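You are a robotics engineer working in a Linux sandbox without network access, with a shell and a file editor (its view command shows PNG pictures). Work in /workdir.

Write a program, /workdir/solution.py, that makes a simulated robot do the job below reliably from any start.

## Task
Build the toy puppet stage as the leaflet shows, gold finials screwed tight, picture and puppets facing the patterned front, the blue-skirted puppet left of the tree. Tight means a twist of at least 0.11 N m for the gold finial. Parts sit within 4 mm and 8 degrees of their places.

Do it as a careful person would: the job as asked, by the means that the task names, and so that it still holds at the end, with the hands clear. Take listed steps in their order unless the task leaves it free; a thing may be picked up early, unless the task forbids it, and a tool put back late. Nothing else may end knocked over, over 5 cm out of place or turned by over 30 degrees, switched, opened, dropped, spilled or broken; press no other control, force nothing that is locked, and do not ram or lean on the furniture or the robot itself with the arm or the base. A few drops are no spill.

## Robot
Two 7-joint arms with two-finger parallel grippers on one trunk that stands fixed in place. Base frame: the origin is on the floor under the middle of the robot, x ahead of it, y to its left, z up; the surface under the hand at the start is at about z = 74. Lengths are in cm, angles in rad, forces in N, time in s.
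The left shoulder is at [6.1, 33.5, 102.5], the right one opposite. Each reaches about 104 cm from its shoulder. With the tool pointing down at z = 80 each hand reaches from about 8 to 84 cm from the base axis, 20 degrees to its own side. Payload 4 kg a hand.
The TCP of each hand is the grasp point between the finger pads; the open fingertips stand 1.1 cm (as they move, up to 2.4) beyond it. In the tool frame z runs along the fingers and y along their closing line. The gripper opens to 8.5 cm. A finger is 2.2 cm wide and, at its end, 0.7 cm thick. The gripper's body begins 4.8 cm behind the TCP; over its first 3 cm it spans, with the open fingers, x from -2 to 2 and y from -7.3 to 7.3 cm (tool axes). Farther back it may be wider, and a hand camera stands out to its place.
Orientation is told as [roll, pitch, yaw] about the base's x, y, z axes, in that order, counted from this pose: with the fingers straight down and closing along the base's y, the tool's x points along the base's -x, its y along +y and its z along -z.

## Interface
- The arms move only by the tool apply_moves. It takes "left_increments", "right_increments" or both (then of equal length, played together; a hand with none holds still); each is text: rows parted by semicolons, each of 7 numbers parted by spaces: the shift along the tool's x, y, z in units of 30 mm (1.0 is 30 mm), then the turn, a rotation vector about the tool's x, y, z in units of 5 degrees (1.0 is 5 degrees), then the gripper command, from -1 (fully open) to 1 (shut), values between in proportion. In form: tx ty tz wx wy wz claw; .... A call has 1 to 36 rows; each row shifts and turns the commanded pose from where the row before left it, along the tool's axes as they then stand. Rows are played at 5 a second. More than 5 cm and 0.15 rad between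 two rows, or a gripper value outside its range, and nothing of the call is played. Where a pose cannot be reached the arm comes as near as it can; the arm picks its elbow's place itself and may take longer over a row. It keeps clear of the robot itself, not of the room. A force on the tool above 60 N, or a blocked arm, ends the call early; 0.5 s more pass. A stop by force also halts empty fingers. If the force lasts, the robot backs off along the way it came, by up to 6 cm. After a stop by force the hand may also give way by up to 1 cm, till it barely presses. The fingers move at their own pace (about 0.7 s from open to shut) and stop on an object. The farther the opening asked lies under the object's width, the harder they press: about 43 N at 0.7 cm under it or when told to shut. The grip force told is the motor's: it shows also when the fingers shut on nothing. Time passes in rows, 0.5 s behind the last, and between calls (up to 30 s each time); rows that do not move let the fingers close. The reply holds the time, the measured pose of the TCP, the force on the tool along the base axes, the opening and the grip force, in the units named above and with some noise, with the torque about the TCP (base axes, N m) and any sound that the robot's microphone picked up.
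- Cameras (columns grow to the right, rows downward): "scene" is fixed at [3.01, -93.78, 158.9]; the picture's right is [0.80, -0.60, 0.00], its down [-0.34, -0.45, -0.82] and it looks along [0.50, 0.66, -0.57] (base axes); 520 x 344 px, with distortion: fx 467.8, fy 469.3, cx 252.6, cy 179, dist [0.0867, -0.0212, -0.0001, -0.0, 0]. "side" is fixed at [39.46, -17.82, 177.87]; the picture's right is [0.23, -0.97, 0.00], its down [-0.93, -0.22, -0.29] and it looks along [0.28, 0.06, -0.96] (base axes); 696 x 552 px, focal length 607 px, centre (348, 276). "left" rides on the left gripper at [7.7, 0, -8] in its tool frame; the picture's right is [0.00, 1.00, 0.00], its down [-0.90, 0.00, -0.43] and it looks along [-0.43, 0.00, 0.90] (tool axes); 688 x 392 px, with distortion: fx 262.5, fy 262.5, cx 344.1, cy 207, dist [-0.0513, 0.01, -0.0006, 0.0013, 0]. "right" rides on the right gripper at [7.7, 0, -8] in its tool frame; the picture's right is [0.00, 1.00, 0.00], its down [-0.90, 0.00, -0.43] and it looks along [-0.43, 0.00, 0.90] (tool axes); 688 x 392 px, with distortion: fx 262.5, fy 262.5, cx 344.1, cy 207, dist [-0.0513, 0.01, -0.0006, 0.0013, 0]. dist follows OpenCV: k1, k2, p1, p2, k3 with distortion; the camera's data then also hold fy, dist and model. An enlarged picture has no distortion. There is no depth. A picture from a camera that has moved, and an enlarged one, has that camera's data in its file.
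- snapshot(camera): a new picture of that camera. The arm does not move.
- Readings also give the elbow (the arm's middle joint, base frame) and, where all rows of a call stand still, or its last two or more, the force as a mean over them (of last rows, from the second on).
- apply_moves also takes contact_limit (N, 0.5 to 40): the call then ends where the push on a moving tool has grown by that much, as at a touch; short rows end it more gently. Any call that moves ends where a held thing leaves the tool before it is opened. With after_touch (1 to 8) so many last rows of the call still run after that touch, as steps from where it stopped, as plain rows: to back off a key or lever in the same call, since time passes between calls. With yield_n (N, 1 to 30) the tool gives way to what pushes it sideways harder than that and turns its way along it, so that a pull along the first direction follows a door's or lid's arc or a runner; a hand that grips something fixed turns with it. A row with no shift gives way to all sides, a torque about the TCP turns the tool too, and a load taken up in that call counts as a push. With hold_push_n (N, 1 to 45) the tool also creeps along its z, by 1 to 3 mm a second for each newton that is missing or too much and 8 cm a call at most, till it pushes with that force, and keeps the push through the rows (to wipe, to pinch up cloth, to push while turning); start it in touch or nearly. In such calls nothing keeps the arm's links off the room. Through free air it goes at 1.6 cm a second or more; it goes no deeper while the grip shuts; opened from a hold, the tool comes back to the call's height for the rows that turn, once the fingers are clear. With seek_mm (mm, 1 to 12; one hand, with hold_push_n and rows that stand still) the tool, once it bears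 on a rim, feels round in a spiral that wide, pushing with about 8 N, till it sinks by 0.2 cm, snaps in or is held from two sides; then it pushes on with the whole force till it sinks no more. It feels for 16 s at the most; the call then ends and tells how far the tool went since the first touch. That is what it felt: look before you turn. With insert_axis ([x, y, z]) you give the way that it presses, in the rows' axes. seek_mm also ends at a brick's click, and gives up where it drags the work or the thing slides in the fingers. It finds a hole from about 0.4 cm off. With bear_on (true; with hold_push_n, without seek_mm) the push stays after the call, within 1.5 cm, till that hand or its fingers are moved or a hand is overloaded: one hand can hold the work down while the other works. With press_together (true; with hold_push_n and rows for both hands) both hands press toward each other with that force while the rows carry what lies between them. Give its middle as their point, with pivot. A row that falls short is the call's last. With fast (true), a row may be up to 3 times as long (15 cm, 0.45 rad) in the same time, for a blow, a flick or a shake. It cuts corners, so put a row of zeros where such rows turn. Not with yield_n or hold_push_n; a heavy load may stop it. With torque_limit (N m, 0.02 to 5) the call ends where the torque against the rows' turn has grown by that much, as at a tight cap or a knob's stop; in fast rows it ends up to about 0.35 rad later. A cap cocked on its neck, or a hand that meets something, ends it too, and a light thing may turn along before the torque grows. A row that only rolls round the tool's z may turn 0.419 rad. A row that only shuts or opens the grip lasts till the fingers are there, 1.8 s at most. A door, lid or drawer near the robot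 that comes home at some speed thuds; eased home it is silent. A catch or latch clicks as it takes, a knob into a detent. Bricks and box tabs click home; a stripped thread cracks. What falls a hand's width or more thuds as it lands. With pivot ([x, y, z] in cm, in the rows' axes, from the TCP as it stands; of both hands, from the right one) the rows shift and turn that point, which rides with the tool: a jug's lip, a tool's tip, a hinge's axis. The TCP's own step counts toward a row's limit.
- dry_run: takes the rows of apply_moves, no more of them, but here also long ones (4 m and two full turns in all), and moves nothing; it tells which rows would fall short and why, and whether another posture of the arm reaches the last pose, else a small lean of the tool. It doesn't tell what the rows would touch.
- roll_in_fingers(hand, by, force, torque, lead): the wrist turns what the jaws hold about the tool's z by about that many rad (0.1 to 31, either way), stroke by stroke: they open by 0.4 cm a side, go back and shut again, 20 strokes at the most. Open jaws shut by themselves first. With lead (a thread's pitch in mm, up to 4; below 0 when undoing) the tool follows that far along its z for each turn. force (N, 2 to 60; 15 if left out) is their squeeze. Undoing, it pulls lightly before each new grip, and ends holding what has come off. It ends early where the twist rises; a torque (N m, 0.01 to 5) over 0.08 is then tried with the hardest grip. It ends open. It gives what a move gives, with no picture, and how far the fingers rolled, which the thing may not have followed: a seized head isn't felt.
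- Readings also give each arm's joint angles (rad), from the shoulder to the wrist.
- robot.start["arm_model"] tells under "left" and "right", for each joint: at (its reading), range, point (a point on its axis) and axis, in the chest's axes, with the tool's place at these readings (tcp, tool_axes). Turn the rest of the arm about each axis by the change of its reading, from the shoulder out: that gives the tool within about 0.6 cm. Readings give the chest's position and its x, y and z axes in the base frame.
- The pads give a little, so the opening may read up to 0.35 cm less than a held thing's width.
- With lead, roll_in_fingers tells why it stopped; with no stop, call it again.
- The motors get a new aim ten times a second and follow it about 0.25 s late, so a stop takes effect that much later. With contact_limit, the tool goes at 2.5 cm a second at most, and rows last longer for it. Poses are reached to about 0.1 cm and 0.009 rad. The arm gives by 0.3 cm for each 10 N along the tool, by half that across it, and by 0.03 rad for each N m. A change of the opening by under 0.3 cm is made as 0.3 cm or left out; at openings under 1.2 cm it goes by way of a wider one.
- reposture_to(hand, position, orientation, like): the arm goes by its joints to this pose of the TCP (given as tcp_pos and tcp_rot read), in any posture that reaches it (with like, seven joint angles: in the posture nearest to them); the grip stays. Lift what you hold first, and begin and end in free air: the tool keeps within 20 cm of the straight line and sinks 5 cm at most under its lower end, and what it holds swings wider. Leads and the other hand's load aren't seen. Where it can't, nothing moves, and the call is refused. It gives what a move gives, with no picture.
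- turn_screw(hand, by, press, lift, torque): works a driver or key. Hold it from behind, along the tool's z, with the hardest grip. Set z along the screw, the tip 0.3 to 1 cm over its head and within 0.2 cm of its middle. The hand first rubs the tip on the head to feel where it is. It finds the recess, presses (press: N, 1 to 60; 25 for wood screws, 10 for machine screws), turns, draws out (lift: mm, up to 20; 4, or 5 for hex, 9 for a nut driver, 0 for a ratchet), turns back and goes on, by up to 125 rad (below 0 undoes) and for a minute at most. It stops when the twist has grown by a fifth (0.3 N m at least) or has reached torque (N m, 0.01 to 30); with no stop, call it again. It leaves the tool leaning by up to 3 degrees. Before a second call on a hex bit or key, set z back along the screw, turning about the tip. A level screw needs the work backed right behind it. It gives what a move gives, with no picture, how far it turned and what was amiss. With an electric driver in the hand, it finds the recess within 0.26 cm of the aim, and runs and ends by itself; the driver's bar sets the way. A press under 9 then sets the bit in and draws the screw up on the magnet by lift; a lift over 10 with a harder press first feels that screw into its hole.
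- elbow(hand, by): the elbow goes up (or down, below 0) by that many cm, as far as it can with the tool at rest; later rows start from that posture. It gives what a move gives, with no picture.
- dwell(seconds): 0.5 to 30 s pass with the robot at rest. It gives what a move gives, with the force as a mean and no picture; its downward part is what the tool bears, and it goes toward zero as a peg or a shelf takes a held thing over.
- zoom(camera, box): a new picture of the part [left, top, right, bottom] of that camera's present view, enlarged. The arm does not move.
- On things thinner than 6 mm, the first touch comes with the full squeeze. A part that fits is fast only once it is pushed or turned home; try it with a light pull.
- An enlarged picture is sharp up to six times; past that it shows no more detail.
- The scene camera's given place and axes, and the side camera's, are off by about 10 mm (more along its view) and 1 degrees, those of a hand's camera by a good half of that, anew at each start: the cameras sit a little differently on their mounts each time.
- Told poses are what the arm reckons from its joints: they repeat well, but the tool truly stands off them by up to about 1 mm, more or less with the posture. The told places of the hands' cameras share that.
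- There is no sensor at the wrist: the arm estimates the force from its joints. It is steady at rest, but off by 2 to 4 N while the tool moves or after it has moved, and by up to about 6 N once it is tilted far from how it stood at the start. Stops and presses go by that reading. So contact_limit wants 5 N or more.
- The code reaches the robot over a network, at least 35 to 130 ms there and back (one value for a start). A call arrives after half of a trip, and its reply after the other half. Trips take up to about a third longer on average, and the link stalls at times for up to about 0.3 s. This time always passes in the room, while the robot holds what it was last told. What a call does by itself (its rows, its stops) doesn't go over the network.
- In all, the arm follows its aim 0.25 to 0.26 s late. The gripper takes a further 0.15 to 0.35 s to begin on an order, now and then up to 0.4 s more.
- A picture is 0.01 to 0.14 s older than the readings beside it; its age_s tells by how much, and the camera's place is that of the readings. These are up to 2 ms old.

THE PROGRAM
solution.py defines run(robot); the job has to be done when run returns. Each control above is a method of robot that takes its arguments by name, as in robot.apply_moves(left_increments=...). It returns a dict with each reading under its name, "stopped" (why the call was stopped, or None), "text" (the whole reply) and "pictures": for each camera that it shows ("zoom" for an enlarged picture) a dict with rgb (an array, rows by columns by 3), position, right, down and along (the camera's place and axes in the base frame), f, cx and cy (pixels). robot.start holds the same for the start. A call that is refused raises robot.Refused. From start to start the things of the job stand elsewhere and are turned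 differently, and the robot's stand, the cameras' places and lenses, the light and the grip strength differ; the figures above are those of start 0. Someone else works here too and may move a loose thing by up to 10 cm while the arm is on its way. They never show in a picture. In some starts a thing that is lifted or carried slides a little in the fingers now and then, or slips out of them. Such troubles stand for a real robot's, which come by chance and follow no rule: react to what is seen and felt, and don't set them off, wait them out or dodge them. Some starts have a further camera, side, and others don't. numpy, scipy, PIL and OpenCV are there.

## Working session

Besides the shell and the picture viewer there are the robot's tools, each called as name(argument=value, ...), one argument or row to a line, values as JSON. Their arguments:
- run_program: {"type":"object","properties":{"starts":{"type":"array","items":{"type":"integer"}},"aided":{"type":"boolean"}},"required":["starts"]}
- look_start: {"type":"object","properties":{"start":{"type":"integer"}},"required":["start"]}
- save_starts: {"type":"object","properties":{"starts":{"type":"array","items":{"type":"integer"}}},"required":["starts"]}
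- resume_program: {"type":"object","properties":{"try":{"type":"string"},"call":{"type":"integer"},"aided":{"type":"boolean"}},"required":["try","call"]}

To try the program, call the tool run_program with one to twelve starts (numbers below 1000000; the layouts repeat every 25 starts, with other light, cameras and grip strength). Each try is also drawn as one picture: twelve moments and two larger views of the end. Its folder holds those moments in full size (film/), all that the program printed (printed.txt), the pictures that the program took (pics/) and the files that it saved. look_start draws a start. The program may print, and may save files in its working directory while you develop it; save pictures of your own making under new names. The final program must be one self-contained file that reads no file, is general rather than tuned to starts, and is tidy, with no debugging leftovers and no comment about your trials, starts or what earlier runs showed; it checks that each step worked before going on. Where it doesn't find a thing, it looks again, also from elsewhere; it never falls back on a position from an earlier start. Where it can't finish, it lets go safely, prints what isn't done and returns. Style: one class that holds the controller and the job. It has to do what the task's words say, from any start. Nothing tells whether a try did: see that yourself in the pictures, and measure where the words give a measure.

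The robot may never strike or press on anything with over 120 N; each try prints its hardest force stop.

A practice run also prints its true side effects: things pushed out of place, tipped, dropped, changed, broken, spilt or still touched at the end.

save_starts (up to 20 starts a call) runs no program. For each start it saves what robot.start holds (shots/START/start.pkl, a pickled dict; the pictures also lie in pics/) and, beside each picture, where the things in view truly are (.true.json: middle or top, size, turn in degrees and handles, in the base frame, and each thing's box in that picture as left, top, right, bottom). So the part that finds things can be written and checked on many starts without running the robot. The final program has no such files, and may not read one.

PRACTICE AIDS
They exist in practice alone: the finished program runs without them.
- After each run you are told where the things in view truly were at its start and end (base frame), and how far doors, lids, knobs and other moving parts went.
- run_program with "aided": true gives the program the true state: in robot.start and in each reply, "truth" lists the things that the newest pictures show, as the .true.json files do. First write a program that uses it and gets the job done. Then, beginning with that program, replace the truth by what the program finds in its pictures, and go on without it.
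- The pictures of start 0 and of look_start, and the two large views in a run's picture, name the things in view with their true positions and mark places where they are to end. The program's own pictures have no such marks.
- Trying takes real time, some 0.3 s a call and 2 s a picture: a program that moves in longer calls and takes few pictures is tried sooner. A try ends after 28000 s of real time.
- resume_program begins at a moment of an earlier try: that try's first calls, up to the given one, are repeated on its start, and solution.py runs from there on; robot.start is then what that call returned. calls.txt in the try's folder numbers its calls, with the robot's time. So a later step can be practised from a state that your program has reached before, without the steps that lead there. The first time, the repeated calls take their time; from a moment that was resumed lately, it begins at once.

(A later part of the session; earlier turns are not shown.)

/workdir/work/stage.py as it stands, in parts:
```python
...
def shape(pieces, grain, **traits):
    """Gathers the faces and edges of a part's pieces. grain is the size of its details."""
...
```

run_program(
  starts=[0],
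  aided=true,
)

```text
start 0: the program ran to its end; ended at 434 s after 358 calls; force stops 0; side effects: none; picture: runs/020_start0/film.png
truly, at the start (base frame, cm): stage floor middle [67.5, -11.0, 75.2], turned -99.0 degrees; grooved stage post middle [82.1, 26.4, 84.2], turned -86.0 degrees; black trestle middle [72.1, 25.8, 77.4], turned -86.0 degrees; grooved stage post middle [82.7, 16.4, 84.2], turned 94.0 degrees; black trestle middle [72.7, 15.8, 77.4], turned -86.0 degrees; painted backdrop middle [73.1, -47.1, 81.8], turned -101.0 degrees; carved gable middle [54.9, -4.1, 76.7], turned -99.0 degrees; green banana trunk middle [49.6, -32.6, 75.4], turned -107.0 degrees; blue-skirted little puppet middle [61.1, -52.9, 79.7], turned -101.0 degrees; leaf-shaped tree middle [64.4, -36.2, 80.0], turned -101.0 degrees; red-faced little puppet middle [62.6, -44.5, 79.7], turned -101.0 degrees; gold finial middle [54.9, 29.1, 75.5], turned -133.0 degrees; gold finial middle [60.1, 14.7, 75.5], turned -102.0 degrees
truly, at the end (base frame, cm): stage floor middle [67.5, -11.0, 75.2], turned -99.0 degrees; grooved stage post middle [73.7, 0.7, 84.4], turned -99.0 degrees; black trestle middle [72.1, 25.8, 77.4], turned -86.0 degrees; grooved stage post middle [69.7, -24.0, 84.4], turned 78.0 degrees; black trestle middle [72.7, 15.8, 77.4], turned -86.0 degrees; painted backdrop middle [71.8, -11.6, 83.8], turned -99.0 degrees; carved gable middle [71.7, -11.6, 94.1], turned -99.0 degrees; green banana trunk middle [49.6, -32.6, 75.4], turned -107.0 degrees; blue-skirted little puppet middle [61.1, -52.9, 79.7], turned -101.0 degrees; leaf-shaped tree middle [64.4, -36.2, 80.0], turned -101.0 degrees; red-faced little puppet middle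 [62.6, -44.5, 79.7], turned -101.0 degrees; gold finial middle [69.7, -24.1, 94.9], turned -132.0 degrees; gold finial middle [60.1, 14.7, 75.5], turned -102.0 degrees; figure holder middle [67.2, -45.9, 75.1], turned -101.0 degrees; stage leaflet middle [92.9, -14.6, 87.3], turned -98.0 degrees; green paint tin middle [96.6, -50.2, 76.5], turned -99.0 degrees
truly, parts that move: desk fan vanes turns from 0 (shut) to 180 (open) degrees: 0 at the start, 0 to 0 on the way, 0 at the end; desk fan speed dial turns from 0 (shut) to 120 (open) degrees: 0 at the start, 0 to 0 on the way, 0 at the end
ial: fit 0.72 seen 9 moved [ 0.02  0.05 -0.02] [0.  0.  4.2] err [ 0.12  0.48 -0.17] yaw 60 tilt 0/0
333  401.2    set_jaws right 0.00 -> 2.52 [-2.7, -1.2, 1.3]
338  412.9    watch left az 76 el 43 d 30
341  416.7    watch left az 135 el 29 d 30
343  416.7    fit/measure right finial: fit 0.64 seen 29 moved [ 0.02 -0.19 -0.06] [13.8 -1.8 -0.1] err [ 0.02 -0.23 -0.07] yaw -59 tilt 3/0
343  416.7    fit/measure floor: fit 0.71 seen 44 moved [ 0.03 -0.02 -0.06] [0.3 0.3 0.1] err [ 0.05 -0.13 -0.19] yaw -0 tilt 1/0
343  416.7    fit/measure right post: fit 0.75 seen 25 moved [ 0.12 -0.04 -0.11] [0.3 0.4 3.8] err [ 0.03 -0.29 -0.17] yaw -0 tilt 0/0
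343  416.7   measure right right finial tips-mouths [[-0.29, -0.78, 3.32]] part [  3.84 -13.39  21.19] [-2.7  2.6 89.9] force [-1.6, -1.8, 1.0]
343  416.7   enter right right finial
350  424.9     fit/measure right finial: fit 0.58 seen 10 moved [-0.05 -0.08 -0.31] [ 0.8 -0.3 -0. ] err [-0.   -0.09  0.04] yaw -60 tilt 7/0
350  424.9     fit/measure floor: fit 0.58 seen 19 moved [0.06 0.05 0.01] [-0.  -0.   0.1] err [ 0.11 -0.07 -0.18] yaw -0 tilt 0/0
350  424.9     fit/measure right post: fit 0.54 seen 9 moved [ 0.06  0.15 -0.  ] [-0.5 -0.   0.3] err [ 0.09 -0.14 -0.28] yaw 0 tilt 0/0
350  424.9    measure right right finial tips-mouths [[-0.05, -0.25, -0.46]] part [  4.05 -12.7   17.38] [-5.9  5.7 89.5] force [-2.0, -1.3, 0.5]
350  424.9   lower right right finial
354  429.0     fit/measure right finial: fit 0.59 seen 11 moved [ 0.02 -0.07 -0.09] [-1.   0.3 -0. ] err [-0.05 -0.19 -0.06] yaw -58 tilt 1/0
354  429.0     fit/measure floor: fit 0.00 seen 0 moved [-0.01  0.08  0.01] [-0.  0. -0.] err [ 0.1   0.01 -0.17] yaw -0 tilt 0/0
354  429.0     fit/measure right post: fit 0.56 seen 9 moved [-0.03  0.1  -0.01] [-0.1 -0.  -0.2] err [ 0.06 -0.14 -0.28] yaw 2 tilt 0/0
354  429.0    measure right right finial tips-mouths [[0.06, -0.19, -0.57]] part [  4.13 -12.62  17.25] [-1.   0.6 89.8] force [-4.1, -2.8, 7.0]
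354  429.0   release right
355  431.2    set_jaws right 3.90 -> 3.89 [-3.1, -2.0, 1.6]
358  433.8    fit/check right finial: fit 0.62 seen 18 moved [-0.01 -0.    0.01] [1.  1.2 0.2] err [ 0.04 -0.09 -0.06] yaw -57 tilt 2/0
358  433.8    fit/check floor: fit 0.67 seen 20 moved [ 0.01 -0.   -0.  ] [ 0. -0. -0.] err [ 0.11  0.   -0.18] yaw -0 tilt 0/0
358  433.8   check right right finial off (array([-0.1 , -0.08,  0.67]), array([-0.3,  1.1, -0. ]))
358  433.8  stop
358  433.8  end: cpu 39 s, real 595 s, mem 250 MB
```

```bash
cd /workdir/runs/020_start0 && cut -c1-190 printed.txt | head -215
```

```text
  0    0.0  find 
  6    4.2   fit/search floor: fit 0.87 seen 358 moved [ 0.5   0.52 -0.05] [ 0.1  0.  -0.7] err [ 0.26 -0.12 -0.04] yaw -0 tilt 0/0
 14   17.9  park left
 20   31.4  unwind right
 20   31.4   park right
 24   48.1  park right
 25   51.4  fit/calibrate floor: fit 0.87 seen 1472 moved [-0.18  0.02 -0.01] [ 0.   0.  -0.1] err [ 0.08 -0.1  -0.06] yaw -0 tilt 0/0
 25   51.4  fit/calibrate floor: fit 0.87 seen 1472 moved [ 0.01 -0.   -0.  ] [ 0. -0. -0.] err [ 0.08 -0.1  -0.06] yaw -0 tilt 0/0
 25   51.4  find 
 31   63.4   fit/search leaflet: fit 0.35 seen 158 moved [-0.32  1.92 -0.01] [-0.   0.  -7.6] (no truth)
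 33   63.4   fit/search leaflet: fit 0.22 seen 145 moved [ 0.77  0.27 -0.01] [-0. -0. -1.] (no truth)
 35   63.4   fit/search leaflet: fit 0.30 seen 139 moved [-0.79 -0.68  0.02] [0.  0.  1.7] (no truth)
 37   63.4   fit/search post holder: fit 0.71 seen 117 moved [ 0.07 -0.04  0.02] [-0.  -0.   0.7] (no truth)
 39   63.4   fit/orient post holder: fit 0.52 seen 102 moved [ 0.61  0.06 -0.01] [ 0.1 -0.1  0.1] (no truth)
 41   63.4   fit/search figure holder: fit 0.59 seen 131 moved [0.49 0.06 0.01] [ 0.  -0.  -1.4] (no truth)
 43   63.4   fit/orient figure holder: fit 0.82 seen 86 moved [ 0.33 -0.16 -0.01] [-0.   0.1 -0.6] (no truth)
 45   63.4   fit/search gable: fit 0.73 seen 154 moved [-0.21  0.18 -0.01] [-0.  -0.2  0. ] err [-0.05 -0.05 -0.08] yaw 0 tilt 0/0
 47   63.4   fit/search trunk: fit 0.83 seen 96 moved [ 0.07 -0.05 -0.  ] [ 0. -0. -0.] err [ 0.   -0.04 -0.06] yaw -0 tilt 0/0
 49   63.4   fit/search right finial: fit 0.66 seen 13 moved [ 0.05  0.19 -0.01] [ 0.  -0.   0.1] err [ 0.21  0.07 -0.13] yaw 55 tilt 0/0
 51   63.4   fit/search left finial: fit 0.62 seen 18 moved [ 0.12  0.23 -0.01] [ 0. -0. -0.] err [ 0.23  0.1  -0.14] yaw 31 tilt 0/0
 57   74.0   fit/search leaflet: fit 0.20 seen 162 moved [-0.28  0.35  0.  ] [ 0.  -0.  -0.5] (no truth)
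 59   74.0   fit/search leaflet: fit 0.20 seen 167 moved [-0.09  0.27 -0.01] [ 0.   0.  -0.6] (no truth)
 61   74.0   fit/search leaflet: fit 0.20 seen 269 moved [-0.04 -0.18  0.02] [-0.  -0.  -0.4] (no truth)
 67   80.6   fit/search leaflet: fit 0.16 seen 157 moved [ 0.66  0.97 -0.01] [-0.  -0.  -3.3] (no truth)
 69   80.6   fit/search leaflet: fit 0.19 seen 150 moved [-0.1   0.37  0.01] [-0.   0.   0.2] (no truth)
 71   80.6   fit/search leaflet: fit 0.22 seen 183 moved [ 0.1  -0.34 -0.02] [ 0.  -0.  -0.1] (no truth)
 77   86.6   fit/search leaflet: fit 0.23 seen 125 moved [0.18 0.26 0.03] [-0.   0.1 -0.6] (no truth)
 79   86.6   fit/search leaflet: fit 0.49 seen 115 moved [-0.59 -0.27  0.06] [ 0.  -0.  -1.6] (no truth)
 79   86.6  install right post
 79   86.6   pick right post
 79   86.6    choose_grip right post left cost 0.0 at [-0.5  0.  10. ] z [ 0.71  0.   -0.71] x [-0.7  0.  -0.7]
 82   91.0    fit/spot post holder: fit 0.47 seen 26 moved [-1.85 -0.03 -0.  ] [-0.  -0.  -8.1] err [ 0.77 -0.14 -0.06] yaw -0 tilt 0/0
 82   91.0    fit/spot right post: fit 0.69 seen 55 moved [-2.53 -0.87 -0.04] [ 0.4 -0.3 -9.2] err [ 0.21 -0.14 -0.06] yaw -1 tilt 1/0
 84   93.3    fit/spot post holder: fit 0.45 seen 23 moved [-0.13 -0.06 -0.  ] [ 0.  -0.  -0.3] err [ 0.64 -0.19 -0.07] yaw -0 tilt 0/0
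 84   93.3    fit/spot right post: fit 0.77 seen 44 moved [-0.03 -0.09  0.02] [-0.3  0.4 -1.5] err [ 0.18 -0.22 -0.04] yaw -3 tilt 0/0
 95  106.3    set_jaws left 0.00 -> 2.00 [2.3, -0.7, -1.0]
 96  108.2   park right
101  122.0    watch right az -119 el 14 d 31
105  130.7    watch right az -150 el 30 d 31
107  130.7    fit/measure right post: fit 0.70 seen 124 moved [-0.15  0.1  -0.13] [ 0.1 -1.   1.5] err [ 0.17 -0.01 -0.04] yaw 1 tilt 0/0
107  130.7    fit/measure floor: fit 0.80 seen 277 moved [0.14 0.09 0.01] [ 0.2 -0.1  0.2] err [ 0.22 -0.01 -0.05] yaw -0 tilt 0/0
107  130.7   measure left right post tips-mouths [[-0.2, 0.02, 3.12]] part [  3.98 -12.48   4.82] [-0.1 -0.4  1. ] force [1.0, -0.5, 0.3]
107  130.7   enter left right post
118  141.5     fit/measure right post: fit 0.71 seen 58 moved [ 0.08 -0.01 -0.05] [-0.2  0.7  0.2] err [ 0.24 -0.07 -0.05] yaw 1 tilt 1/0
118  141.5     fit/measure floor: fit 0.86 seen 107 moved [-0.01 -0.04  0.  ] [0. 0. 0.] err [ 0.21 -0.05 -0.05] yaw -0 tilt 0/0
118  141.5    measure left right post tips-mouths [[-0.02, -0.02, -0.48]] part [  4.2  -12.51   1.22] [-0.5  0.7  0.1] force [0.6, -0.6, 1.2]
118  141.5   lower left right post
123  145.2     fit/measure right post: fit 0.70 seen 55 moved [ 0.23 -0.05  0.07] [1.  4.4 0.2] err [ 0.26 -0.09 -0.1 ] yaw 1 tilt 0/0
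123  145.2     fit/measure floor: fit 0.87 seen 88 moved [-0.03 -0.01 -0.  ] [ 0.  0. -0.] err [ 0.17 -0.06 -0.05] yaw -0 tilt 0/0
123  145.2    measure left right post tips-mouths [[0.07, -0.0, -1.63]] part [  4.27 -12.5    0.07] [-0.2 -0.1  0.2] force [-0.3, 1.1, 3.6]
123  145.2   release left
124  146.8    set_jaws left 3.40 -> 3.36 [0.2, -0.7, -0.3]
127  149.6    fit/check right post: fit 0.75 seen 96 moved [ 0.13 -0.04 -0.07] [ 0.3  0.1 -0.4] err [ 0.29 -0.13 -0.07] yaw 1 tilt 0/0
127  149.6    fit/check floor: fit 0.87 seen 102 moved [ 0.03 -0.03 -0.01] [ 0.  -0.   0.1] err [ 0.21 -0.09 -0.06] yaw -0 tilt 0/0
127  149.6   check left right post off (array([0.12, 0.04, 0.02]), array([-0. ,  0.1, -0.3]))
127  149.6  install left post
127  149.6   pick left post
127  149.6    choose_grip left post left cost 0.0 at [ 0.5  0.  10. ] z [-0.71  0.   -0.71] x [-0.7  0.   0.7]
130  155.2    fit/spot post holder: fit 0.86 seen 49 moved [-0.45  0.13  0.02] [-0.   0.1 -0.4] err [ 0.19 -0.07 -0.05] yaw -1 tilt 0/0
130  155.2    fit/spot left post: fit 0.60 seen 27 moved [-0.15  0.13  0.02] [-0.3  1.1  0.7] err [-0.06 -0.07  0.02] yaw 0 tilt 1/0
132  157.4    fit/spot post holder: fit 0.83 seen 16 moved [-0.03  0.   -0.01] [-0.  0. -0.] err [ 0.17 -0.06 -0.06] yaw -1 tilt 0/0
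132  157.4    fit/spot left post: fit 0.54 seen 20 moved [ 0.07 -0.01 -0.02] [-0.1  0.4  0.5] err [ 0.01 -0.09  0.  ] yaw 1 tilt 1/0
141  168.6    set_jaws left 0.00 -> 2.00 [1.6, -1.7, 0.1]
144  176.4    watch right az -135 el 30 d 31
147  184.1    watch right az -75 el 42 d 31
149  184.1    fit/measure left post: fit 0.73 seen 160 moved [ 0.04  0.16 -0.02] [ 0.3 -1.   0.4] err [ 0.06  0.03 -0.02] yaw 1 tilt 4/4
149  184.1    fit/measure floor: fit 0.82 seen 151 moved [-0.08  0.16 -0.03] [-0.4  0.1 -0.2] err [ 0.12  0.08 -0.09] yaw -0 tilt 0/0
149  184.1   measure left left post tips-mouths [[0.61, 0.06, 2.28]] part [ 4.69 12.55  3.98] [   6.3    0.7 -179.2] force [-0.3, -1.0, -0.7]
149  184.1   enter left left post
160  196.1     fit/measure left post: fit 0.69 seen 84 moved [-0.01  0.04 -0.29] [0.2 0.4 0. ] err [ 0.02  0.07 -0.08] yaw 1 tilt 0/0
160  196.1     fit/measure floor: fit 0.76 seen 89 moved [-0.07 -0.04  0.01] [0.  0.  0.1] err [ 0.05  0.03 -0.08] yaw -0 tilt 0/0
160  196.1    measure left left post tips-mouths [[-0.08, 0.1, -0.62]] part [ 4.13 12.6   1.08] [  0.4  -0.3 179.6] force [0.0, 0.6, 0.5]
160  196.1   lower left left post
164  199.4     fit/measure left post: fit 0.68 seen 85 moved [-0.03  0.02 -0.01] [-0.2 -0.  -0.1] err [-0.03  0.06 -0.17] yaw 1 tilt 0/0
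164  199.4     fit/measure floor: fit 0.77 seen 87 moved [-0.04 -0.02  0.  ] [-0.  0.  0.] err [ 0.01  0.01 -0.08] yaw -0 tilt 0/0
164  199.4    measure left left post tips-mouths [[-0.02, 0.09, -1.7]] part [ 4.17 12.59 -0.  ] [   0.2    0.1 -179.9] force [-0.1, 0.9, 3.2]
164  199.4   release left
165  201.0    set_jaws left 3.40 -> 3.36 [0.9, -1.3, 0.9]
168  203.8    fit/check left post: fit 0.73 seen 96 moved [ 0.07 -0.14  0.09] [-0.1  0.1  0.1] err [0.04 0.02 0.02] yaw 1 tilt 0/0
168  203.8    fit/check floor: fit 0.79 seen 85 moved [ 0.   -0.02  0.  ] [-0.   0.  -0.1] err [ 0.02 -0.01 -0.08] yaw -0 tilt 0/0
168  203.8   check left left post off (array([-0.02,  0.02,  0.08]), array([-0. ,  0.1,  0.3]))
168  203.8  install backdrop
168  203.8   pick backdrop
168  203.8    choose_grip backdrop right cost 4.6 at [ 0.   1.2 12.6] z [ 0.    0.5  -0.87] x [-0.   0.9  0.5]
171  209.1    fit/spot figure holder: fit 0.78 seen 36 moved [-0.16  0.55  0.01] [-0.1  0.1  0. ] err [ 0.09  0.17 -0.05] yaw -1 tilt 0/0
171  209.1    fit/spot backdrop: fit 0.60 seen 161 moved [-0.22  0.5   0.01] [ 0.1 -0.1  0.6] err [-0.04  0.07 -0.07] yaw -1 tilt 0/0
173  211.2    fit/spot figure holder: fit 0.75 seen 35 moved [0.01 0.09 0.01] [-0.2  0.1  0. ] err [ 0.1   0.27 -0.04] yaw -1 tilt 0/0
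173  211.2    fit/spot backdrop: fit 0.73 seen 39 moved [ 0.01  0.09 -0.  ] [-0.1  0.  -0. ] err [-0.04  0.16 -0.07] yaw -1 tilt 0/0
187  227.5    set_jaws right 0.00 -> 0.49 [-1.6, -1.6, 1.2]
188  229.5   park left
192  245.1    watch left az 180 el 14 d 30
196  251.3    watch left az 75 el 29 d 39
199  251.3    fit/measure backdrop: fit 0.68 seen 378 moved [ 0.04  0.08 -0.01] [ 0.  0. -0.] err [ 0.03 -0.09 -0.03] yaw -0 tilt 6/6
199  251.3    fit/measure floor: fit 0.86 seen 247 moved [ 0.07 -0.08 -0.03] [ 0.1 -0.1  0.1] err [ 0.08 -0.09 -0.11] yaw -0 tilt 0/0
199  251.3    fit/measure left post: fit 0.70 seen 180 moved [ 0.05 -0.04 -0.04] [0.2 0.  0.4] err [ 0.09 -0.02 -0.02] yaw 1 tilt 0/0
199  251.3    fit/measure right post: fit 0.75 seen 265 moved [-0.1  -0.2  -0.01] [ 0.4 -0.2 -2.4] err [-0.03 -0.1  -0.  ] yaw -2 tilt 0/0
199  251.3   measure right backdrop tips-mouths [[-3.31, 0.88, 1.3], [-3.25, 1.18, -1.35]] part [ 0.95  0.97 15.03] [ 6.4 -0.2  0.2] force [-2.3, -1.6, 0.7]
199  251.3   enter right backdrop
209  261.9     fit/measure backdrop: fit 0.82 seen 79 moved [ 0.04  0.09 -0.23] [ 0.7 -0.2  0.1] err [-0.03 -0.02 -0.17] yaw -0 tilt 1/1
209  261.9     fit/measure floor: fit 0.83 seen 163 moved [-0.02  0.04  0.01] [-0.1  0.  -0.1] err [ 0.07 -0.05 -0.1 ] yaw -0 tilt 0/0
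209  261.9     fit/measure left post: fit 0.73 seen 50 moved [ 0.06  0.07 -0.03] [-0.4  0.4 -0.9] err [ 0.05 -0.04 -0.16] yaw 0 tilt 1/1
209  261.9     fit/measure right post: fit 0.78 seen 66 moved [-0.05  0.05  0.03] [-0.3 -0.   1.1] err [-0.08 -0.04  0.03] yaw -1 tilt 0/0
209  261.9    measure right backdrop tips-mouths [[0.16, 0.19, 0.06], [0.3, 0.39, 0.12]] part [ 4.48  0.28 15.14] [-0.3 -0.7  0. ] force [-3.0, -2.3, 5.0]
218  269.0     fit/measure backdrop: fit 0.82 seen 81 moved [-0.02  0.03 -0.06] [ 0.1 -0.  -0. ] err [ 0.    0.01 -0.26] yaw 0 tilt 2/2
218  269.0     fit/measure floor: fit 0.83 seen 165 moved [0.01 0.02 0.01] [-0.  0.  0.] err [ 0.07 -0.03 -0.1 ] yaw -0 tilt 0/0
218  269.0     fit/measure left post: fit 0.75 seen 51 moved [-0.02  0.06 -0.01] [-0.3 -0.1 -0.1] err [ 0.02  0.01 -0.17] yaw 0 tilt 1/1
218  269.0     fit/measure right post: fit 0.75 seen 77 moved [0.02 0.05 0.02] [-0.3  0.   0.3] err [-0.06  0.    0.04] yaw -1 tilt 0/0
218  269.0    measure right backdrop tips-mouths [[0.15, 0.14, 0.01], [0.02, 0.35, 0.61]] part [ 4.3   0.29 15.35] [-1.6 -0.1 -0.5] force [-2.6, -2.2, 4.9]
229  277.9     fit/measure backdrop: fit 0.82 seen 80 moved [ 0.   -0.03  0.  ] [-0.2  0.   0. ] err [-0.04 -0.06 -0.23] yaw -0 tilt 2/2
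229  277.9     fit/measure floor: fit 0.83 seen 167 moved [-0.01  0.    0.01] [ 0.  0. -0.] err [ 0.06 -0.03 -0.09] yaw -0 tilt 0/0
229  277.9     fit/measure left post: fit 0.74 seen 54 moved [ 0.02 -0.08  0.  ] [ 0.5  0.2 -0.1] err [ 0.05 -0.07 -0.17] yaw 0 tilt 1/1
229  277.9     fit/measure right post: fit 0.77 seen 65 moved [-0.01  0.01  0.  ] [-0.2  0.   0.2] err [-0.07 -0.09  0.05] yaw -1 tilt 0/0
229  277.9    measure right backdrop tips-mouths [[0.14, 0.16, -0.02], [0.32, 0.21, 0.49]] part [ 4.48  0.19 15.27] [-1.4 -0.1  0.1] force [-2.9, -2.3, 4.7]
233  287.3     watch left az 165 el 29 d 29
237  290.3     watch left az 120 el 29 d 29
240  290.3     fit/measure backdrop: fit 0.65 seen 518 moved [ 0.04 -0.18  0.03] [-0.5  0.1 -0.2] err [ 0.05 -0.16 -0.03] yaw -1 tilt 3/3
240  290.3     fit/measure floor: fit 0.86 seen 133 moved [ 0.04 -0.11 -0.1 ] [ 0.1 -0.  -0.1] err [ 0.1  -0.14 -0.19] yaw -1 tilt 0/0
240  290.3     fit/measure left post: fit 0.69 seen 163 moved [ 0.   -0.09 -0.03] [-0.2 -0.4  0.7] err [ 0.15 -0.16 -0.09] yaw 1 tilt 0/0
240  290.3     fit/measure right post: fit 0.75 seen 205 moved [ 0.05 -0.22 -0.13] [ 0.7 -0.1  0.6] err [-0.02 -0.3  -0.08] yaw -0 tilt 0/0
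240  290.3    measure right backdrop tips-mouths [[0.21, -0.13, 0.26], [0.23, 0.15, 1.36]] part [ 4.44 -0.02 15.87] [-2.7 -0.1  0. ] force [-1.9, -1.7, 1.1]
248  296.6     fit/measure backdrop: fit 0.63 seen 261 moved [-0.01  0.   -0.11] [ 0.1 -0.   0.1] err [-0.01 -0.21 -0.05] yaw -0 tilt 2/2
248  296.6     fit/measure floor: fit 0.84 seen 77 moved [-0.03  0.03  0.  ] [ 0.  0. -0.] err [ 0.07 -0.11 -0.19] yaw -1 tilt 0/0
248  296.6     fit/measure left post: fit 0.71 seen 68 moved [-0.03  0.03  0.02] [-0.1 -0.  -2.4] err [ 0.12 -0.13 -0.18] yaw -1 tilt 0/0
248  296.6     fit/measure right post: fit 0.75 seen 114 moved [-0.01  0.01 -0.  ] [-0.   0.1  1.1] err [-0.03 -0.3  -0.08] yaw 1 tilt 0/0
248  296.6    measure right backdrop tips-mouths [[-0.03, -0.06, -0.52], [-0.02, 0.24, 0.28]] part [ 4.19  0.07 14.95] [-1.9  0.1  0.1] force [-1.3, -1.5, 0.4]
254  300.6     fit/measure backdrop: fit 0.62 seen 263 moved [-0.02  0.01 -0.02] [-0.  0.  0.] err [-0.   -0.2  -0.05] yaw -0 tilt 2/2
254  300.6     fit/measure floor: fit 0.83 seen 86 moved [-0.    0.01 -0.  ] [-0. -0.  0.] err [ 0.07 -0.1  -0.19] yaw -1 tilt 0/0
254  300.6     fit/measure left post: fit 0.70 seen 68 moved [-0.01 -0.02  0.01] [ 0.1 -0.  -0.1] err [ 0.12 -0.15 -0.07] yaw -2 tilt 0/0
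254  300.6     fit/measure right post: fit 0.75 seen 111 moved [-0.    0.01 -0.01] [-0.1 -0.   0. ] err [-0.03 -0.29 -0.09] yaw 1 tilt 0/0
254  300.6    measure right backdrop tips-mouths [[0.01, -0.21, -1.32], [0.02, 0.04, -0.51]] part [ 4.23 -0.13 14.16] [-2.   0.1  0.1] force [-2.2, -1.6, 0.8]
254  300.6   lower right backdrop
264  315.3     fit/measure backdrop: fit 0.54 seen 255 moved [-0.03  0.02 -0.05] [-0.  -0.1 -0.1] err [ 0.04 -0.14 -0.14] yaw -1 tilt 0/0
264  315.3     fit/measure floor: fit 0.80 seen 95 moved [0.01 0.01 0.01] [-0.  -0.   0.1] err [ 0.08 -0.09 -0.17] yaw -0 tilt 0/0
264  315.3     fit/measure left post: fit 0.69 seen 108 moved [0.01 0.04 0.02] [-0.1 -0.1  1.3] err [ 0.12 -0.11 -0.05] yaw -1 tilt 0/0
264  315.3     fit/measure right post: fit 0.71 seen 69 moved [ 0.02  0.04 -0.01] [-0.  -0.1  1.4] err [-0.01 -0.25 -0.1 ] yaw 2 tilt 0/0
264  315.3    measure right backdrop tips-mouths [[0.1, -0.14, -15.03], [0.07, 0.09, -15.01]] part [ 4.28 -0.04  0.04] [ 0.  -0.5 -0.1] force [-1.8, -1.7, 3.1]
264  315.3   release right
265  317.5    set_jaws right 1.90 -> 1.88 [-2.1, -1.3, 1.0]
268  320.6    fit/check backdrop: fit 0.67 seen 215 moved [0.02 0.01 0.01] [0.1 0.2 0.1] err [-0.04 -0.13 -0.13] yaw -0 tilt 0/0
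268  320.6    fit/check floor: fit 0.79 seen 147 moved [-0.03  0.01  0.01] [0. 0. 0.] err [ 0.05 -0.08 -0.17] yaw -0 tilt 0/0
268  320.6   check right backdrop off (array([ 0.1 , -0.03,  0.05]), array([ 0.1, -0.3,  0.1]))
268  320.6  install gable
268  320.6   pick gable
268  320.6    choose_grip gable right cost 1.9 at [ 0.  -0.3  4.6] z [ 0.    0.34 -0.94] x [-0.   0.9  0.3]
268  320.6    park left
272  327.1    fit/spot gable: fit 0.80 seen 93 moved [ 0.03 -0.05  0.  ] [-0. -0. -0.] err [-0.02 -0.09 -0.07] yaw 0 tilt 0/0
274  329.5    fit/spot gable: fit 0.83 seen 86 moved [ 0.03 -0.02  0.01] [-0.  0.  0.] err [ 0.01 -0.11 -0.06] yaw 0 tilt 0/0
285  342.2    set_jaws right 0.00 -> 1.39 [-1.2, -1.0, 1.6]
289  351.3    watch left az 150 el 28 d 30
293  355.1    watch left az -165 el 15 d 29
296  355.1    fit/measure gable: fit 0.78 seen 218 moved [ 0.09 -0.01  0.01] [ 0.3  2.2 -0.1] err [ 0.07 -0.19 -0.04] yaw -1 tilt 2/0
296  355.1    fit/measure floor: fit 0.87 seen 148 moved [-0.02 -0.02  0.02] [-0. -0.  0.] err [ 0.04 -0.1  -0.14] yaw -0 tilt 0/0
296  355.1    fit/measure left post: fit 0.68 seen 123 moved [-0.   -0.02  0.01] [-0.  -0.2  3. ] err [ 0.09 -0.12 -0.03] yaw 2 tilt 0/0
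296  355.1    fit/measure right post: fit 0.71 seen 110 moved [-0.    0.01  0.02] [ 0.1 -0.2 -5.6] err [-0.03 -0.14 -0.07] yaw -3 tilt 0/0
296  355.1   measure right gable tips-mouths [[0.02, -0.18, 2.92], [-0.03, 0.06, 3.01]] part [ 4.2  -0.08 20.81] [-0.1  2.1 -0.1] force [-2.0, -1.8, 0.3]
296  355.1   enter right gable
307  365.5     fit/measure gable: fit 0.80 seen 111 moved [-0.02  0.01 -0.01] [0.1 0.3 0. ] err [ 0.08 -0.17 -0.04] yaw -1 tilt 2/3
307  365.5     fit/measure floor: fit 0.87 seen 75 moved [-0.03  0.    0.  ] [-0. -0. -0.] err [ 0.01 -0.1  -0.14] yaw -1 tilt 0/0
307  365.5     fit/measure left post: fit 0.63 seen 65 moved [-0.02  0.01 -0.  ] [  0.   -0.2 -10.1] err [ 0.07 -0.11 -0.13] yaw -8 tilt 0/0
307  365.5     fit/measure right post: fit 0.70 seen 61 moved [-0.07 -0.02  0.01] [ 0.  -0.2 -0.7] err [-0.1  -0.15 -0.06] yaw -4 tilt 1/0
307  365.5    measure right gable tips-mouths [[0.02, 0.01, -0.38], [0.03, 0.32, 0.49]] part [ 4.19  0.14 17.9 ] [-1.9  0.1 -0. ] force [-2.2, -1.3, 0.6]
312  369.6     fit/measure gable: fit 0.81 seen 101 moved [-0.03 -0.03  0.03] [ 0.   0.3 -0.1] err [ 0.03 -0.2   0.01] yaw -1 tilt 2/3
312  369.6     fit/measure floor: fit 0.87 seen 78 moved [ 0.01 -0.02  0.  ] [ 0.  0. -0.] err [ 0.02 -0.12 -0.14] yaw -1 tilt 0/0
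312  369.6     fit/measure left post: fit 0.69 seen 63 moved [-0.01 -0.04 -0.  ] [  0.4   0.1 -11.4] err [ 0.05 -0.05 -0.14] yaw -20 tilt 0/0
312  369.6     fit/measure right post: fit 0.70 seen 57 moved [-0.   -0.03 -0.  ] [-0.  -0.1 -0.9] err [-0.1  -0.18 -0.06] yaw -5 tilt 1/0
312  369.6    measure right gable tips-mouths [[0.01, -0.22, -1.32], [-0.0, 0.01, -0.46]] part [ 4.15 -0.17 16.95] [-2.   0.3 -0.1] force [-1.8, -0.8, -0.2]
312  369.6   lower right gable
318  374.7     fit/measure gable: fit 0.76 seen 99 moved [-0.01 -0.01  0.01] [ 0.  -0.1  0. ] err [-0.   -0.2   0.02] yaw -1 tilt 0/3
318  374.7     fit/measure floor: fit 0.87 seen 83 moved [-0.02 -0.01  0.  ] [0. 0. 0.] err [-0.   -0.12 -0.13] yaw -0 tilt 0/0
318  374.7     fit/measure left post: fit 0.70 seen 58 moved [-0.03  0.03  0.01] [-0.1  0.1 -0.8] err [ 0.03 -0.12 -0.03] yaw -21 tilt 0/0
318  374.7     fit/measure right post: fit 0.74 seen 48 moved [-0.02  0.02 -0.01] [-0.1 -0.1  0.7] err [-0.13 -0.27 -0.07] yaw -4 tilt 1/0
318  374.7    measure right gable tips-mouths [[-0.02, -0.06, -2.68], [0.06, 0.17, -2.69]] part [ 4.14  0.03 15.16] [ 0.1 -0.1 -0. ] force [-2.2, -0.7, 4.2]
318  374.7   release right
319  376.6    set_jaws right 2.70 -> 2.67 [-2.1, -0.5, 1.2]
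322  379.4    fit/check gable: fit 0.75 seen 166 moved [ 0.04  0.04 -0.03] [-0.1 -0.1  0. ] err [-0.06 -0.16 -0.02] yaw -1 tilt 0/0
322  379.4    fit/check floor: fit 0.84 seen 238 moved [0.03 0.02 0.  ] [0.  0.1 0. ] err [ 0.03 -0.11 -0.13] yaw -0 tilt 0/0
322  379.4   check right gable off (array([-0.07,  0.05,  0.13]), array([-0. , -0.2, -0. ]))
322  379.4  install right finial
322  379.4   pick right finial
322  379.4    choose_grip right finial right cost 3.9 at [-0.9  0.   3. ] z [ 0.5   0.   -0.87] x [-0.9  0.  -0.5]
322  379.4    park left
326  391.6    fit/spot right finial: fit 0.68 seen 9 moved [-0.11  0.35 -0.03] [0.  0.  0.5] err [ 0.09  0.42 -0.16] yaw 56 tilt 0/0
328  393.9    fit/spot right finial: fit 0.72 seen 9 moved [ 0.02  0.05 -0.02] [0.  0.  4.2] err [ 0.12  0.48 -0.17] yaw 60 tilt 0/0
333  401.2    set_jaws right 0.00 -> 2.52 [-2.7, -1.2, 1.3]
338  412.9    watch left az 76 el 43 d 30
341  416.7    watch left az 135 el 29 d 30
343  416.7    fit/measure right finial: fit 0.64 seen 29 moved [ 0.02 -0.19 -0.06] [13.8 -1.8 -0.1] err [ 0.02 -0.23 -0.07] yaw -59 tilt 3/0
343  416.7    fit/measure floor: fit 0.71 seen 44 moved [ 0.03 -0.02 -0.06] [0.3 0.3 0.1] err [ 0.05 -0.13 -0.19] yaw -0 tilt 1/0
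343  416.7    fit/measure right post: fit 0.75 seen 25 moved [ 0.12 -0.04 -0.11] [0.3 0.4 3.8] err [ 0.03 -0.29 -0.17] yaw -0 tilt 0/0
343  416.7   measure right right finial tips-mouths [[-0.29, -0.78, 3.32]] part [  3.84 -13.39  21.19] [-2.7  2.6 89.9] force [-1.6, -1.8, 1.0]
343  416.7   enter right right finial
350  424.9     fit/measure right finial: fit 0.58 seen 10 moved [-0.05 -0.08 -0.31] [ 0.8 -0.3 -0. ] err [-0.   -0.09  0.04] yaw -60 tilt 7/0
350  424.9     fit/measure floor: fit 0.58 seen 19 moved [0.06 0.05 0.01] [-0.  -0.   0.1] err [ 0.11 -0.07 -0.18] yaw -0 tilt 0/0
350  424.9     fit/measure right post: fit 0.54 seen 9 moved [ 0.06  0.15 -0.  ] [-0.5 -0.   0.3] err [ 0.09 -0.14 -0.28] yaw 0 tilt 0/0
350  424.9    measure right right finial tips-mouths [[-0.05, -0.25, -0.46]] part [  4.05 -12.7   17.38] [-5.9  5.7 89.5] force [-2.0, -1.3, 0.5]
350  424.9   lower right right finial
354  429.0     fit/measure right finial: fit 0.59 seen 11 moved [ 0.02 -0.07 -0.09] [-1.   0.3 -0. ] err [-0.05 -0.19 -0.06] yaw -58 tilt 1/0
354  429.0     fit/measure floor: fit 0.00 seen 0 moved [-0.01  0.08  0.01] [-0.  0. -0.] err [ 0.1   0.01 -0.17] yaw -0 tilt 0/0
354  429.0     fit/measure right post: fit 0.56 seen 9 moved [-0.03  0.1  -0.01] [-0.1 -0.  -0.2] err [ 0.06 -0.14 -0.28] yaw 2 tilt 0/0
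354  429.0    measure right right finial tips-mouths [[0.06, -0.19, -0.57]] part [  4.13 -12.62  17.25] [-1.   0.6 89.8] force [-4.1, -2.8, 7.0]
354  429.0   release right
355  431.2    set_jaws right 3.90 -> 3.89 [-3.1, -2.0, 1.6]
358  433.8    fit/check right finial: fit 0.62 seen 18 moved [-0.01 -0.    0.01] [1.  1.2 0.2] err [ 0.04 -0.09 -0.06] yaw -57 tilt 2/0
358  433.8    fit/check floor: fit 0.67 seen 20 moved [ 0.01 -0.   -0.  ] [ 0. -0. -0.] err [ 0.11  0.   -0.18] yaw -0 tilt 0/0
358  433.8   check right right finial off (array([-0.1 , -0.08,  0.67]), array([-0.3,  1.1, -0. ]))
358  433.8  stop
358  433.8  end: cpu 39 s, real 595 s, mem 250 MB
```

View /workdir/runs/020_start0/film.png

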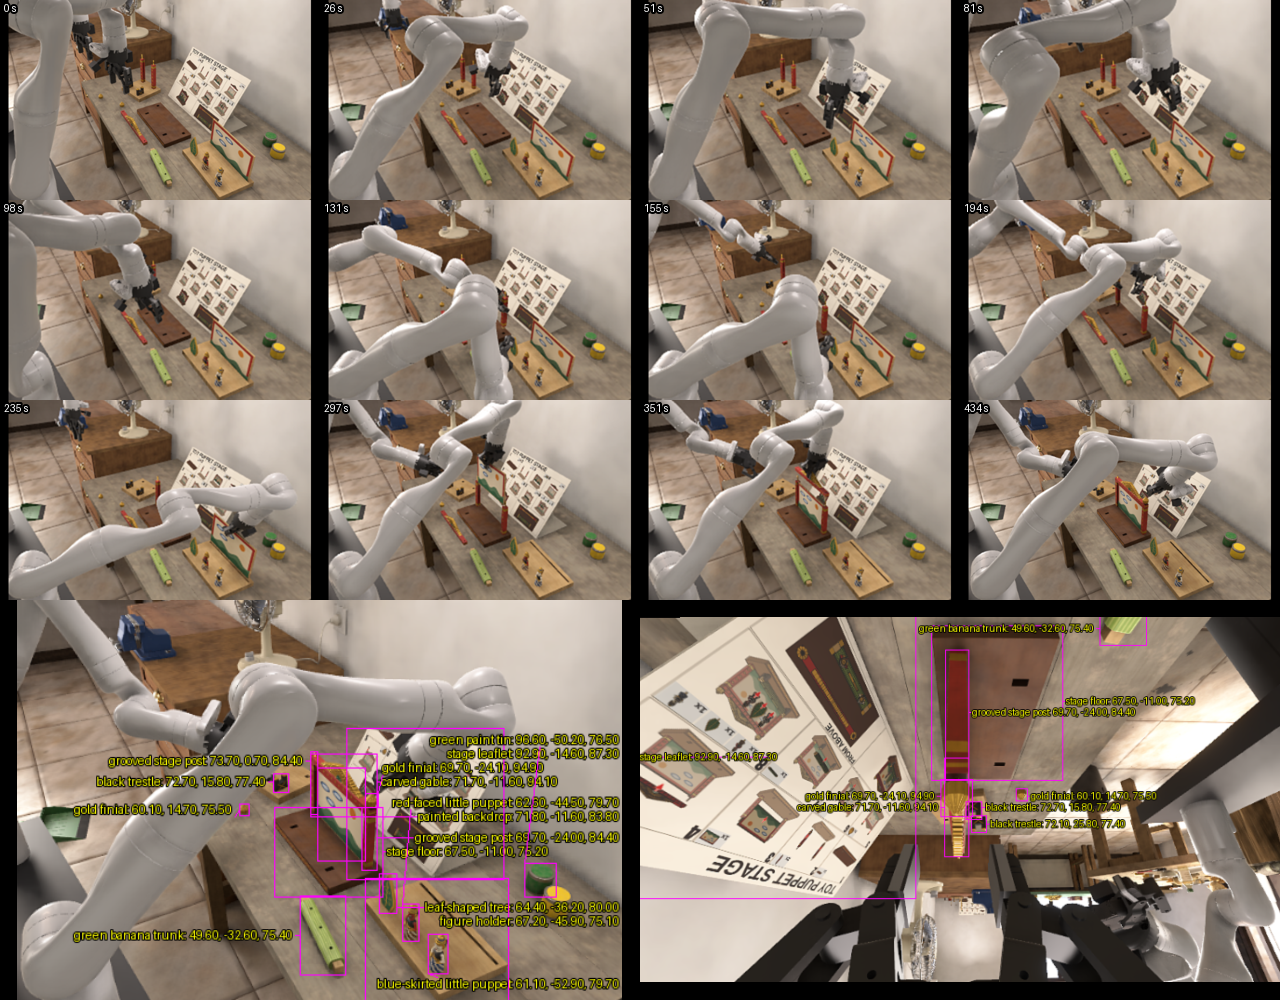

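```bash
cd /workdir/runs/020_start0 && ls o*.jpg | tr '\n' ' '; python - <<'E'
import cv2,glob,numpy as np
def m(fs,out,w=1376):
    ims=[cv2.imread(glob.glob(f+'*')[0]) for f in fs]; ims=[cv2.resize(i,(w,int(i.shape[0]*w/i.shape[1]))) if i.shape[1]>w else np.pad(i,((0,0),(0,w-i.shape[1]),(0,0))) for i in ims]
    cv2.imwrite(out,np.vstack(ims))
m(['o031','o057','o079'],'/workdir/work/m.png'); m(['o328','o343'],'/workdir/work/m2.png')
E
```

```text
o006_search_floor.jpg o025_calibrate_floor.jpg o031_search_leaflet.jpg o033_search_leaflet.jpg o035_search_leaflet.jpg o037_search_post_holder.jpg o039_orient_post_holder.jpg o041_search_figure_holder.jpg o043_orient_figure_holder.jpg o045_search_gable.jpg o047_search_trunk.jpg o049_search_right_finial.jpg o051_search_left_finial.jpg o057_search_leaflet.jpg o059_search_leaflet.jpg o061_search_leaflet.jpg o067_search_leaflet.jpg o069_search_leaflet.jpg o071_search_leaflet.jpg o077_search_leaflet.jpg o079_search_leaflet.jpg o082_spot_post_holder.jpg o084_spot_post_holder.jpg o107_measure_right_post.jpg o118_measure_right_post.jpg o123_measure_right_post.jpg o127_check_right_post.jpg o130_spot_post_holder.jpg o132_spot_post_holder.jpg o149_measure_left_post.jpg o160_measure_left_post.jpg o164_measure_left_post.jpg o168_check_left_post.jpg o171_spot_figure_holder.jpg o173_spot_figure_holder.jpg o199_measure_backdrop.jpg o209_measure_backdrop.jpg o218_measure_backdrop.jpg o229_measure_backdrop.jpg o240_measure_backdrop.jpg o248_measure_backdrop.jpg o254_measure_backdrop.jpg o264_measure_backdrop.jpg o268_check_backdrop.jpg o272_spot_gable.jpg o274_spot_gable.jpg o296_measure_gable.jpg o307_measure_gable.jpg o312_measure_gable.jpg o318_measure_gable.jpg o322_check_gable.jpg o326_spot_right_finial.jpg o328_spot_right_finial.jpg o343_measure_right_finial.jpg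 o350_measure_right_finial.jpg o354_measure_right_finial.jpg o358_check_right_finial.jpg 
```

View /workdir/work/m.png

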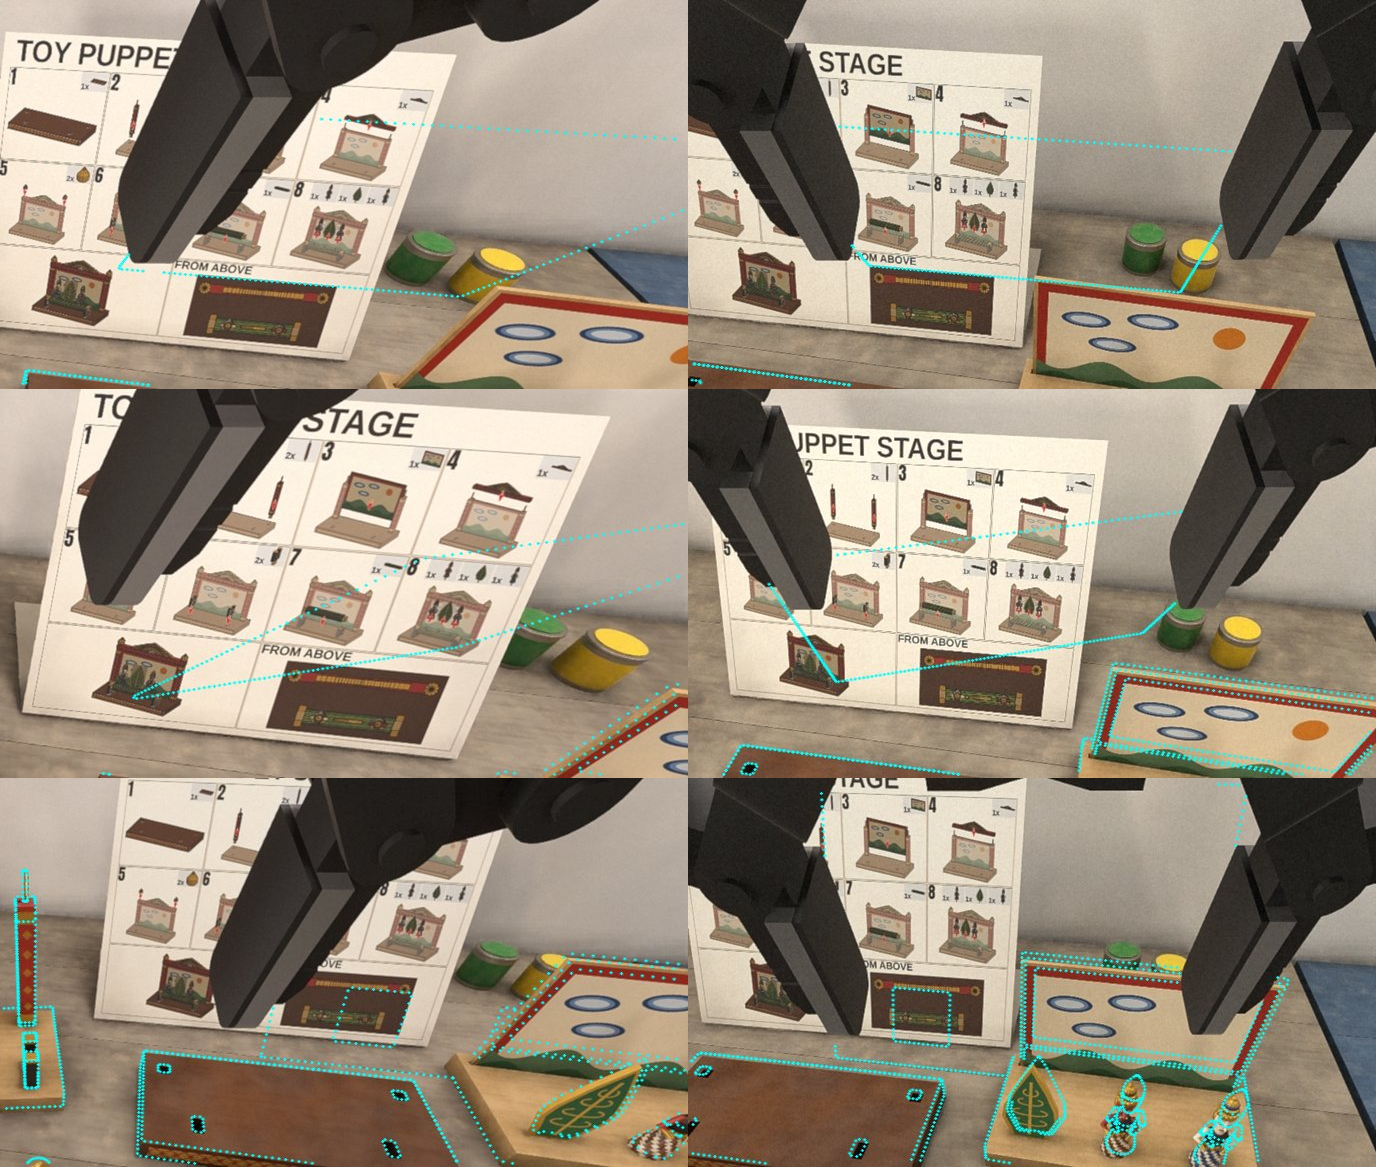

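View /workdir/work/m2.png

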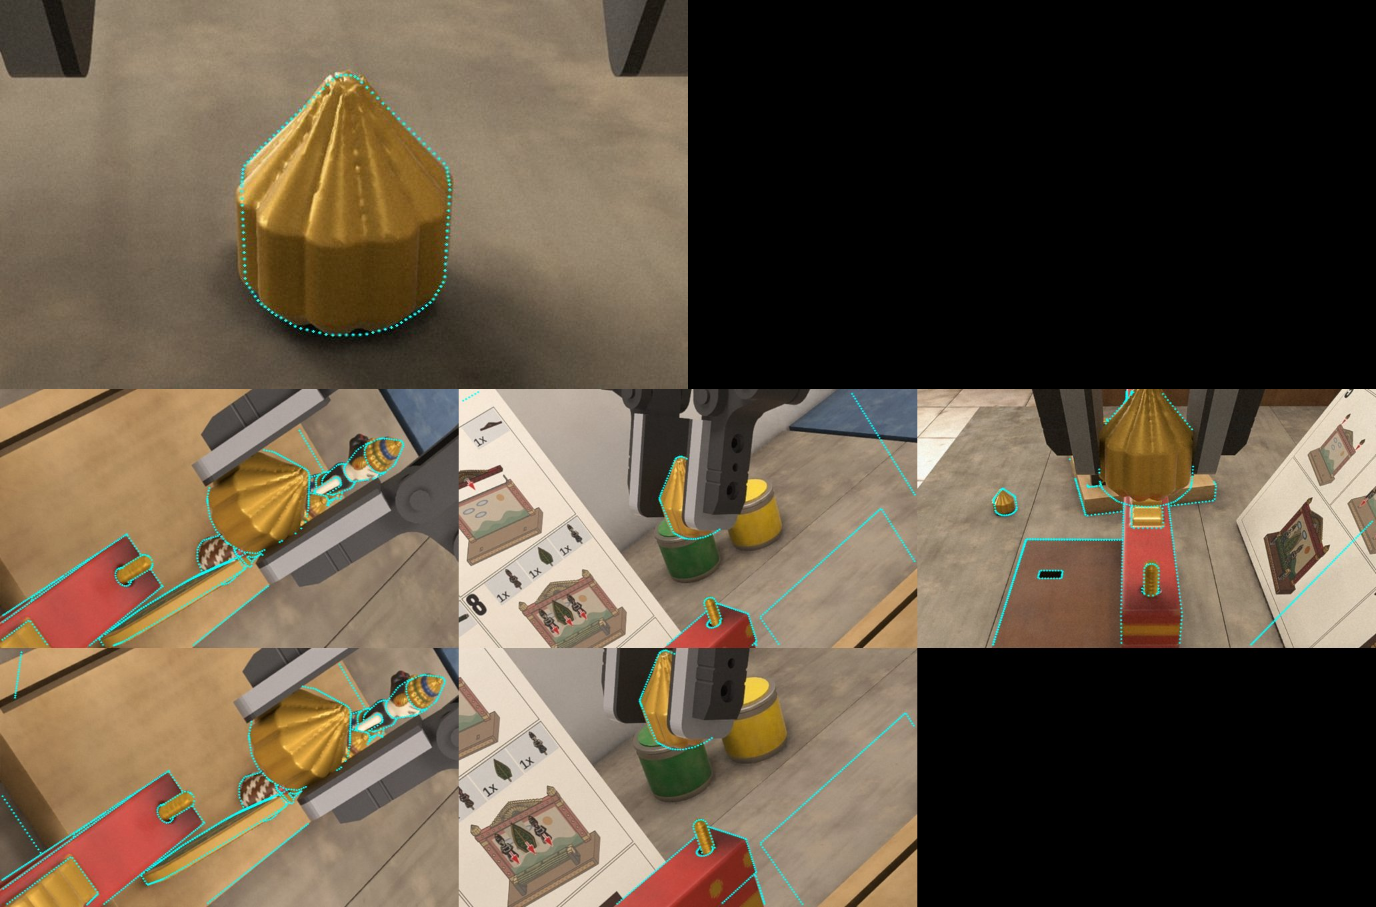

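```bash
cd /workdir/runs/020_start0 && ls pics | head -20; cat pics/$(ls pics | grep json | grep -v true | sed -n 8p); sed -n 78,100p calls.txt | cut -c1-200
```

```text
000_left.json
000_left.png
000_right.json
000_right.png
000_scene.json
000_scene.png
000_side.json
000_side.png
003_zoom.json
003_zoom.png
004_zoom.json
004_zoom.png
005_zoom.json
005_zoom.png
007_zoom.json
007_zoom.png
008_zoom.json
008_zoom.png
009_zoom.json
009_zoom.png
{"position": [38.02, -35.03, 119.96], "right": [0.3714, 0.9002, 0.2276], "down": [0.6684, -0.4294, 0.6073], "along": [0.6444, -0.0734, -0.7612], "f": 625.1, "cx": 57.4, "cy": 428.9, "age_s": 0.09}78 88.0 s zoom
79 88.0 s zoom
80 91.0 s apply_moves
81 91.0 s zoom
82 91.3 s zoom
83 93.3 s apply_moves
84 93.4 s zoom
85 94.7 s apply_moves
86 95.6 s apply_moves
87 96.6 s apply_moves
88 97.5 s apply_moves
89 98.5 s apply_moves
90 101.1 s apply_moves
91 102.0 s apply_moves
92 103.0 s apply_moves
93 104.0 s apply_moves
94 104.9 s apply_moves
95 106.3 s apply_moves
96 108.2 s apply_moves
97 110.5 s apply_moves
98 113.9 s apply_moves
99 114.0 s zoom
100 115.6 s elbow
```

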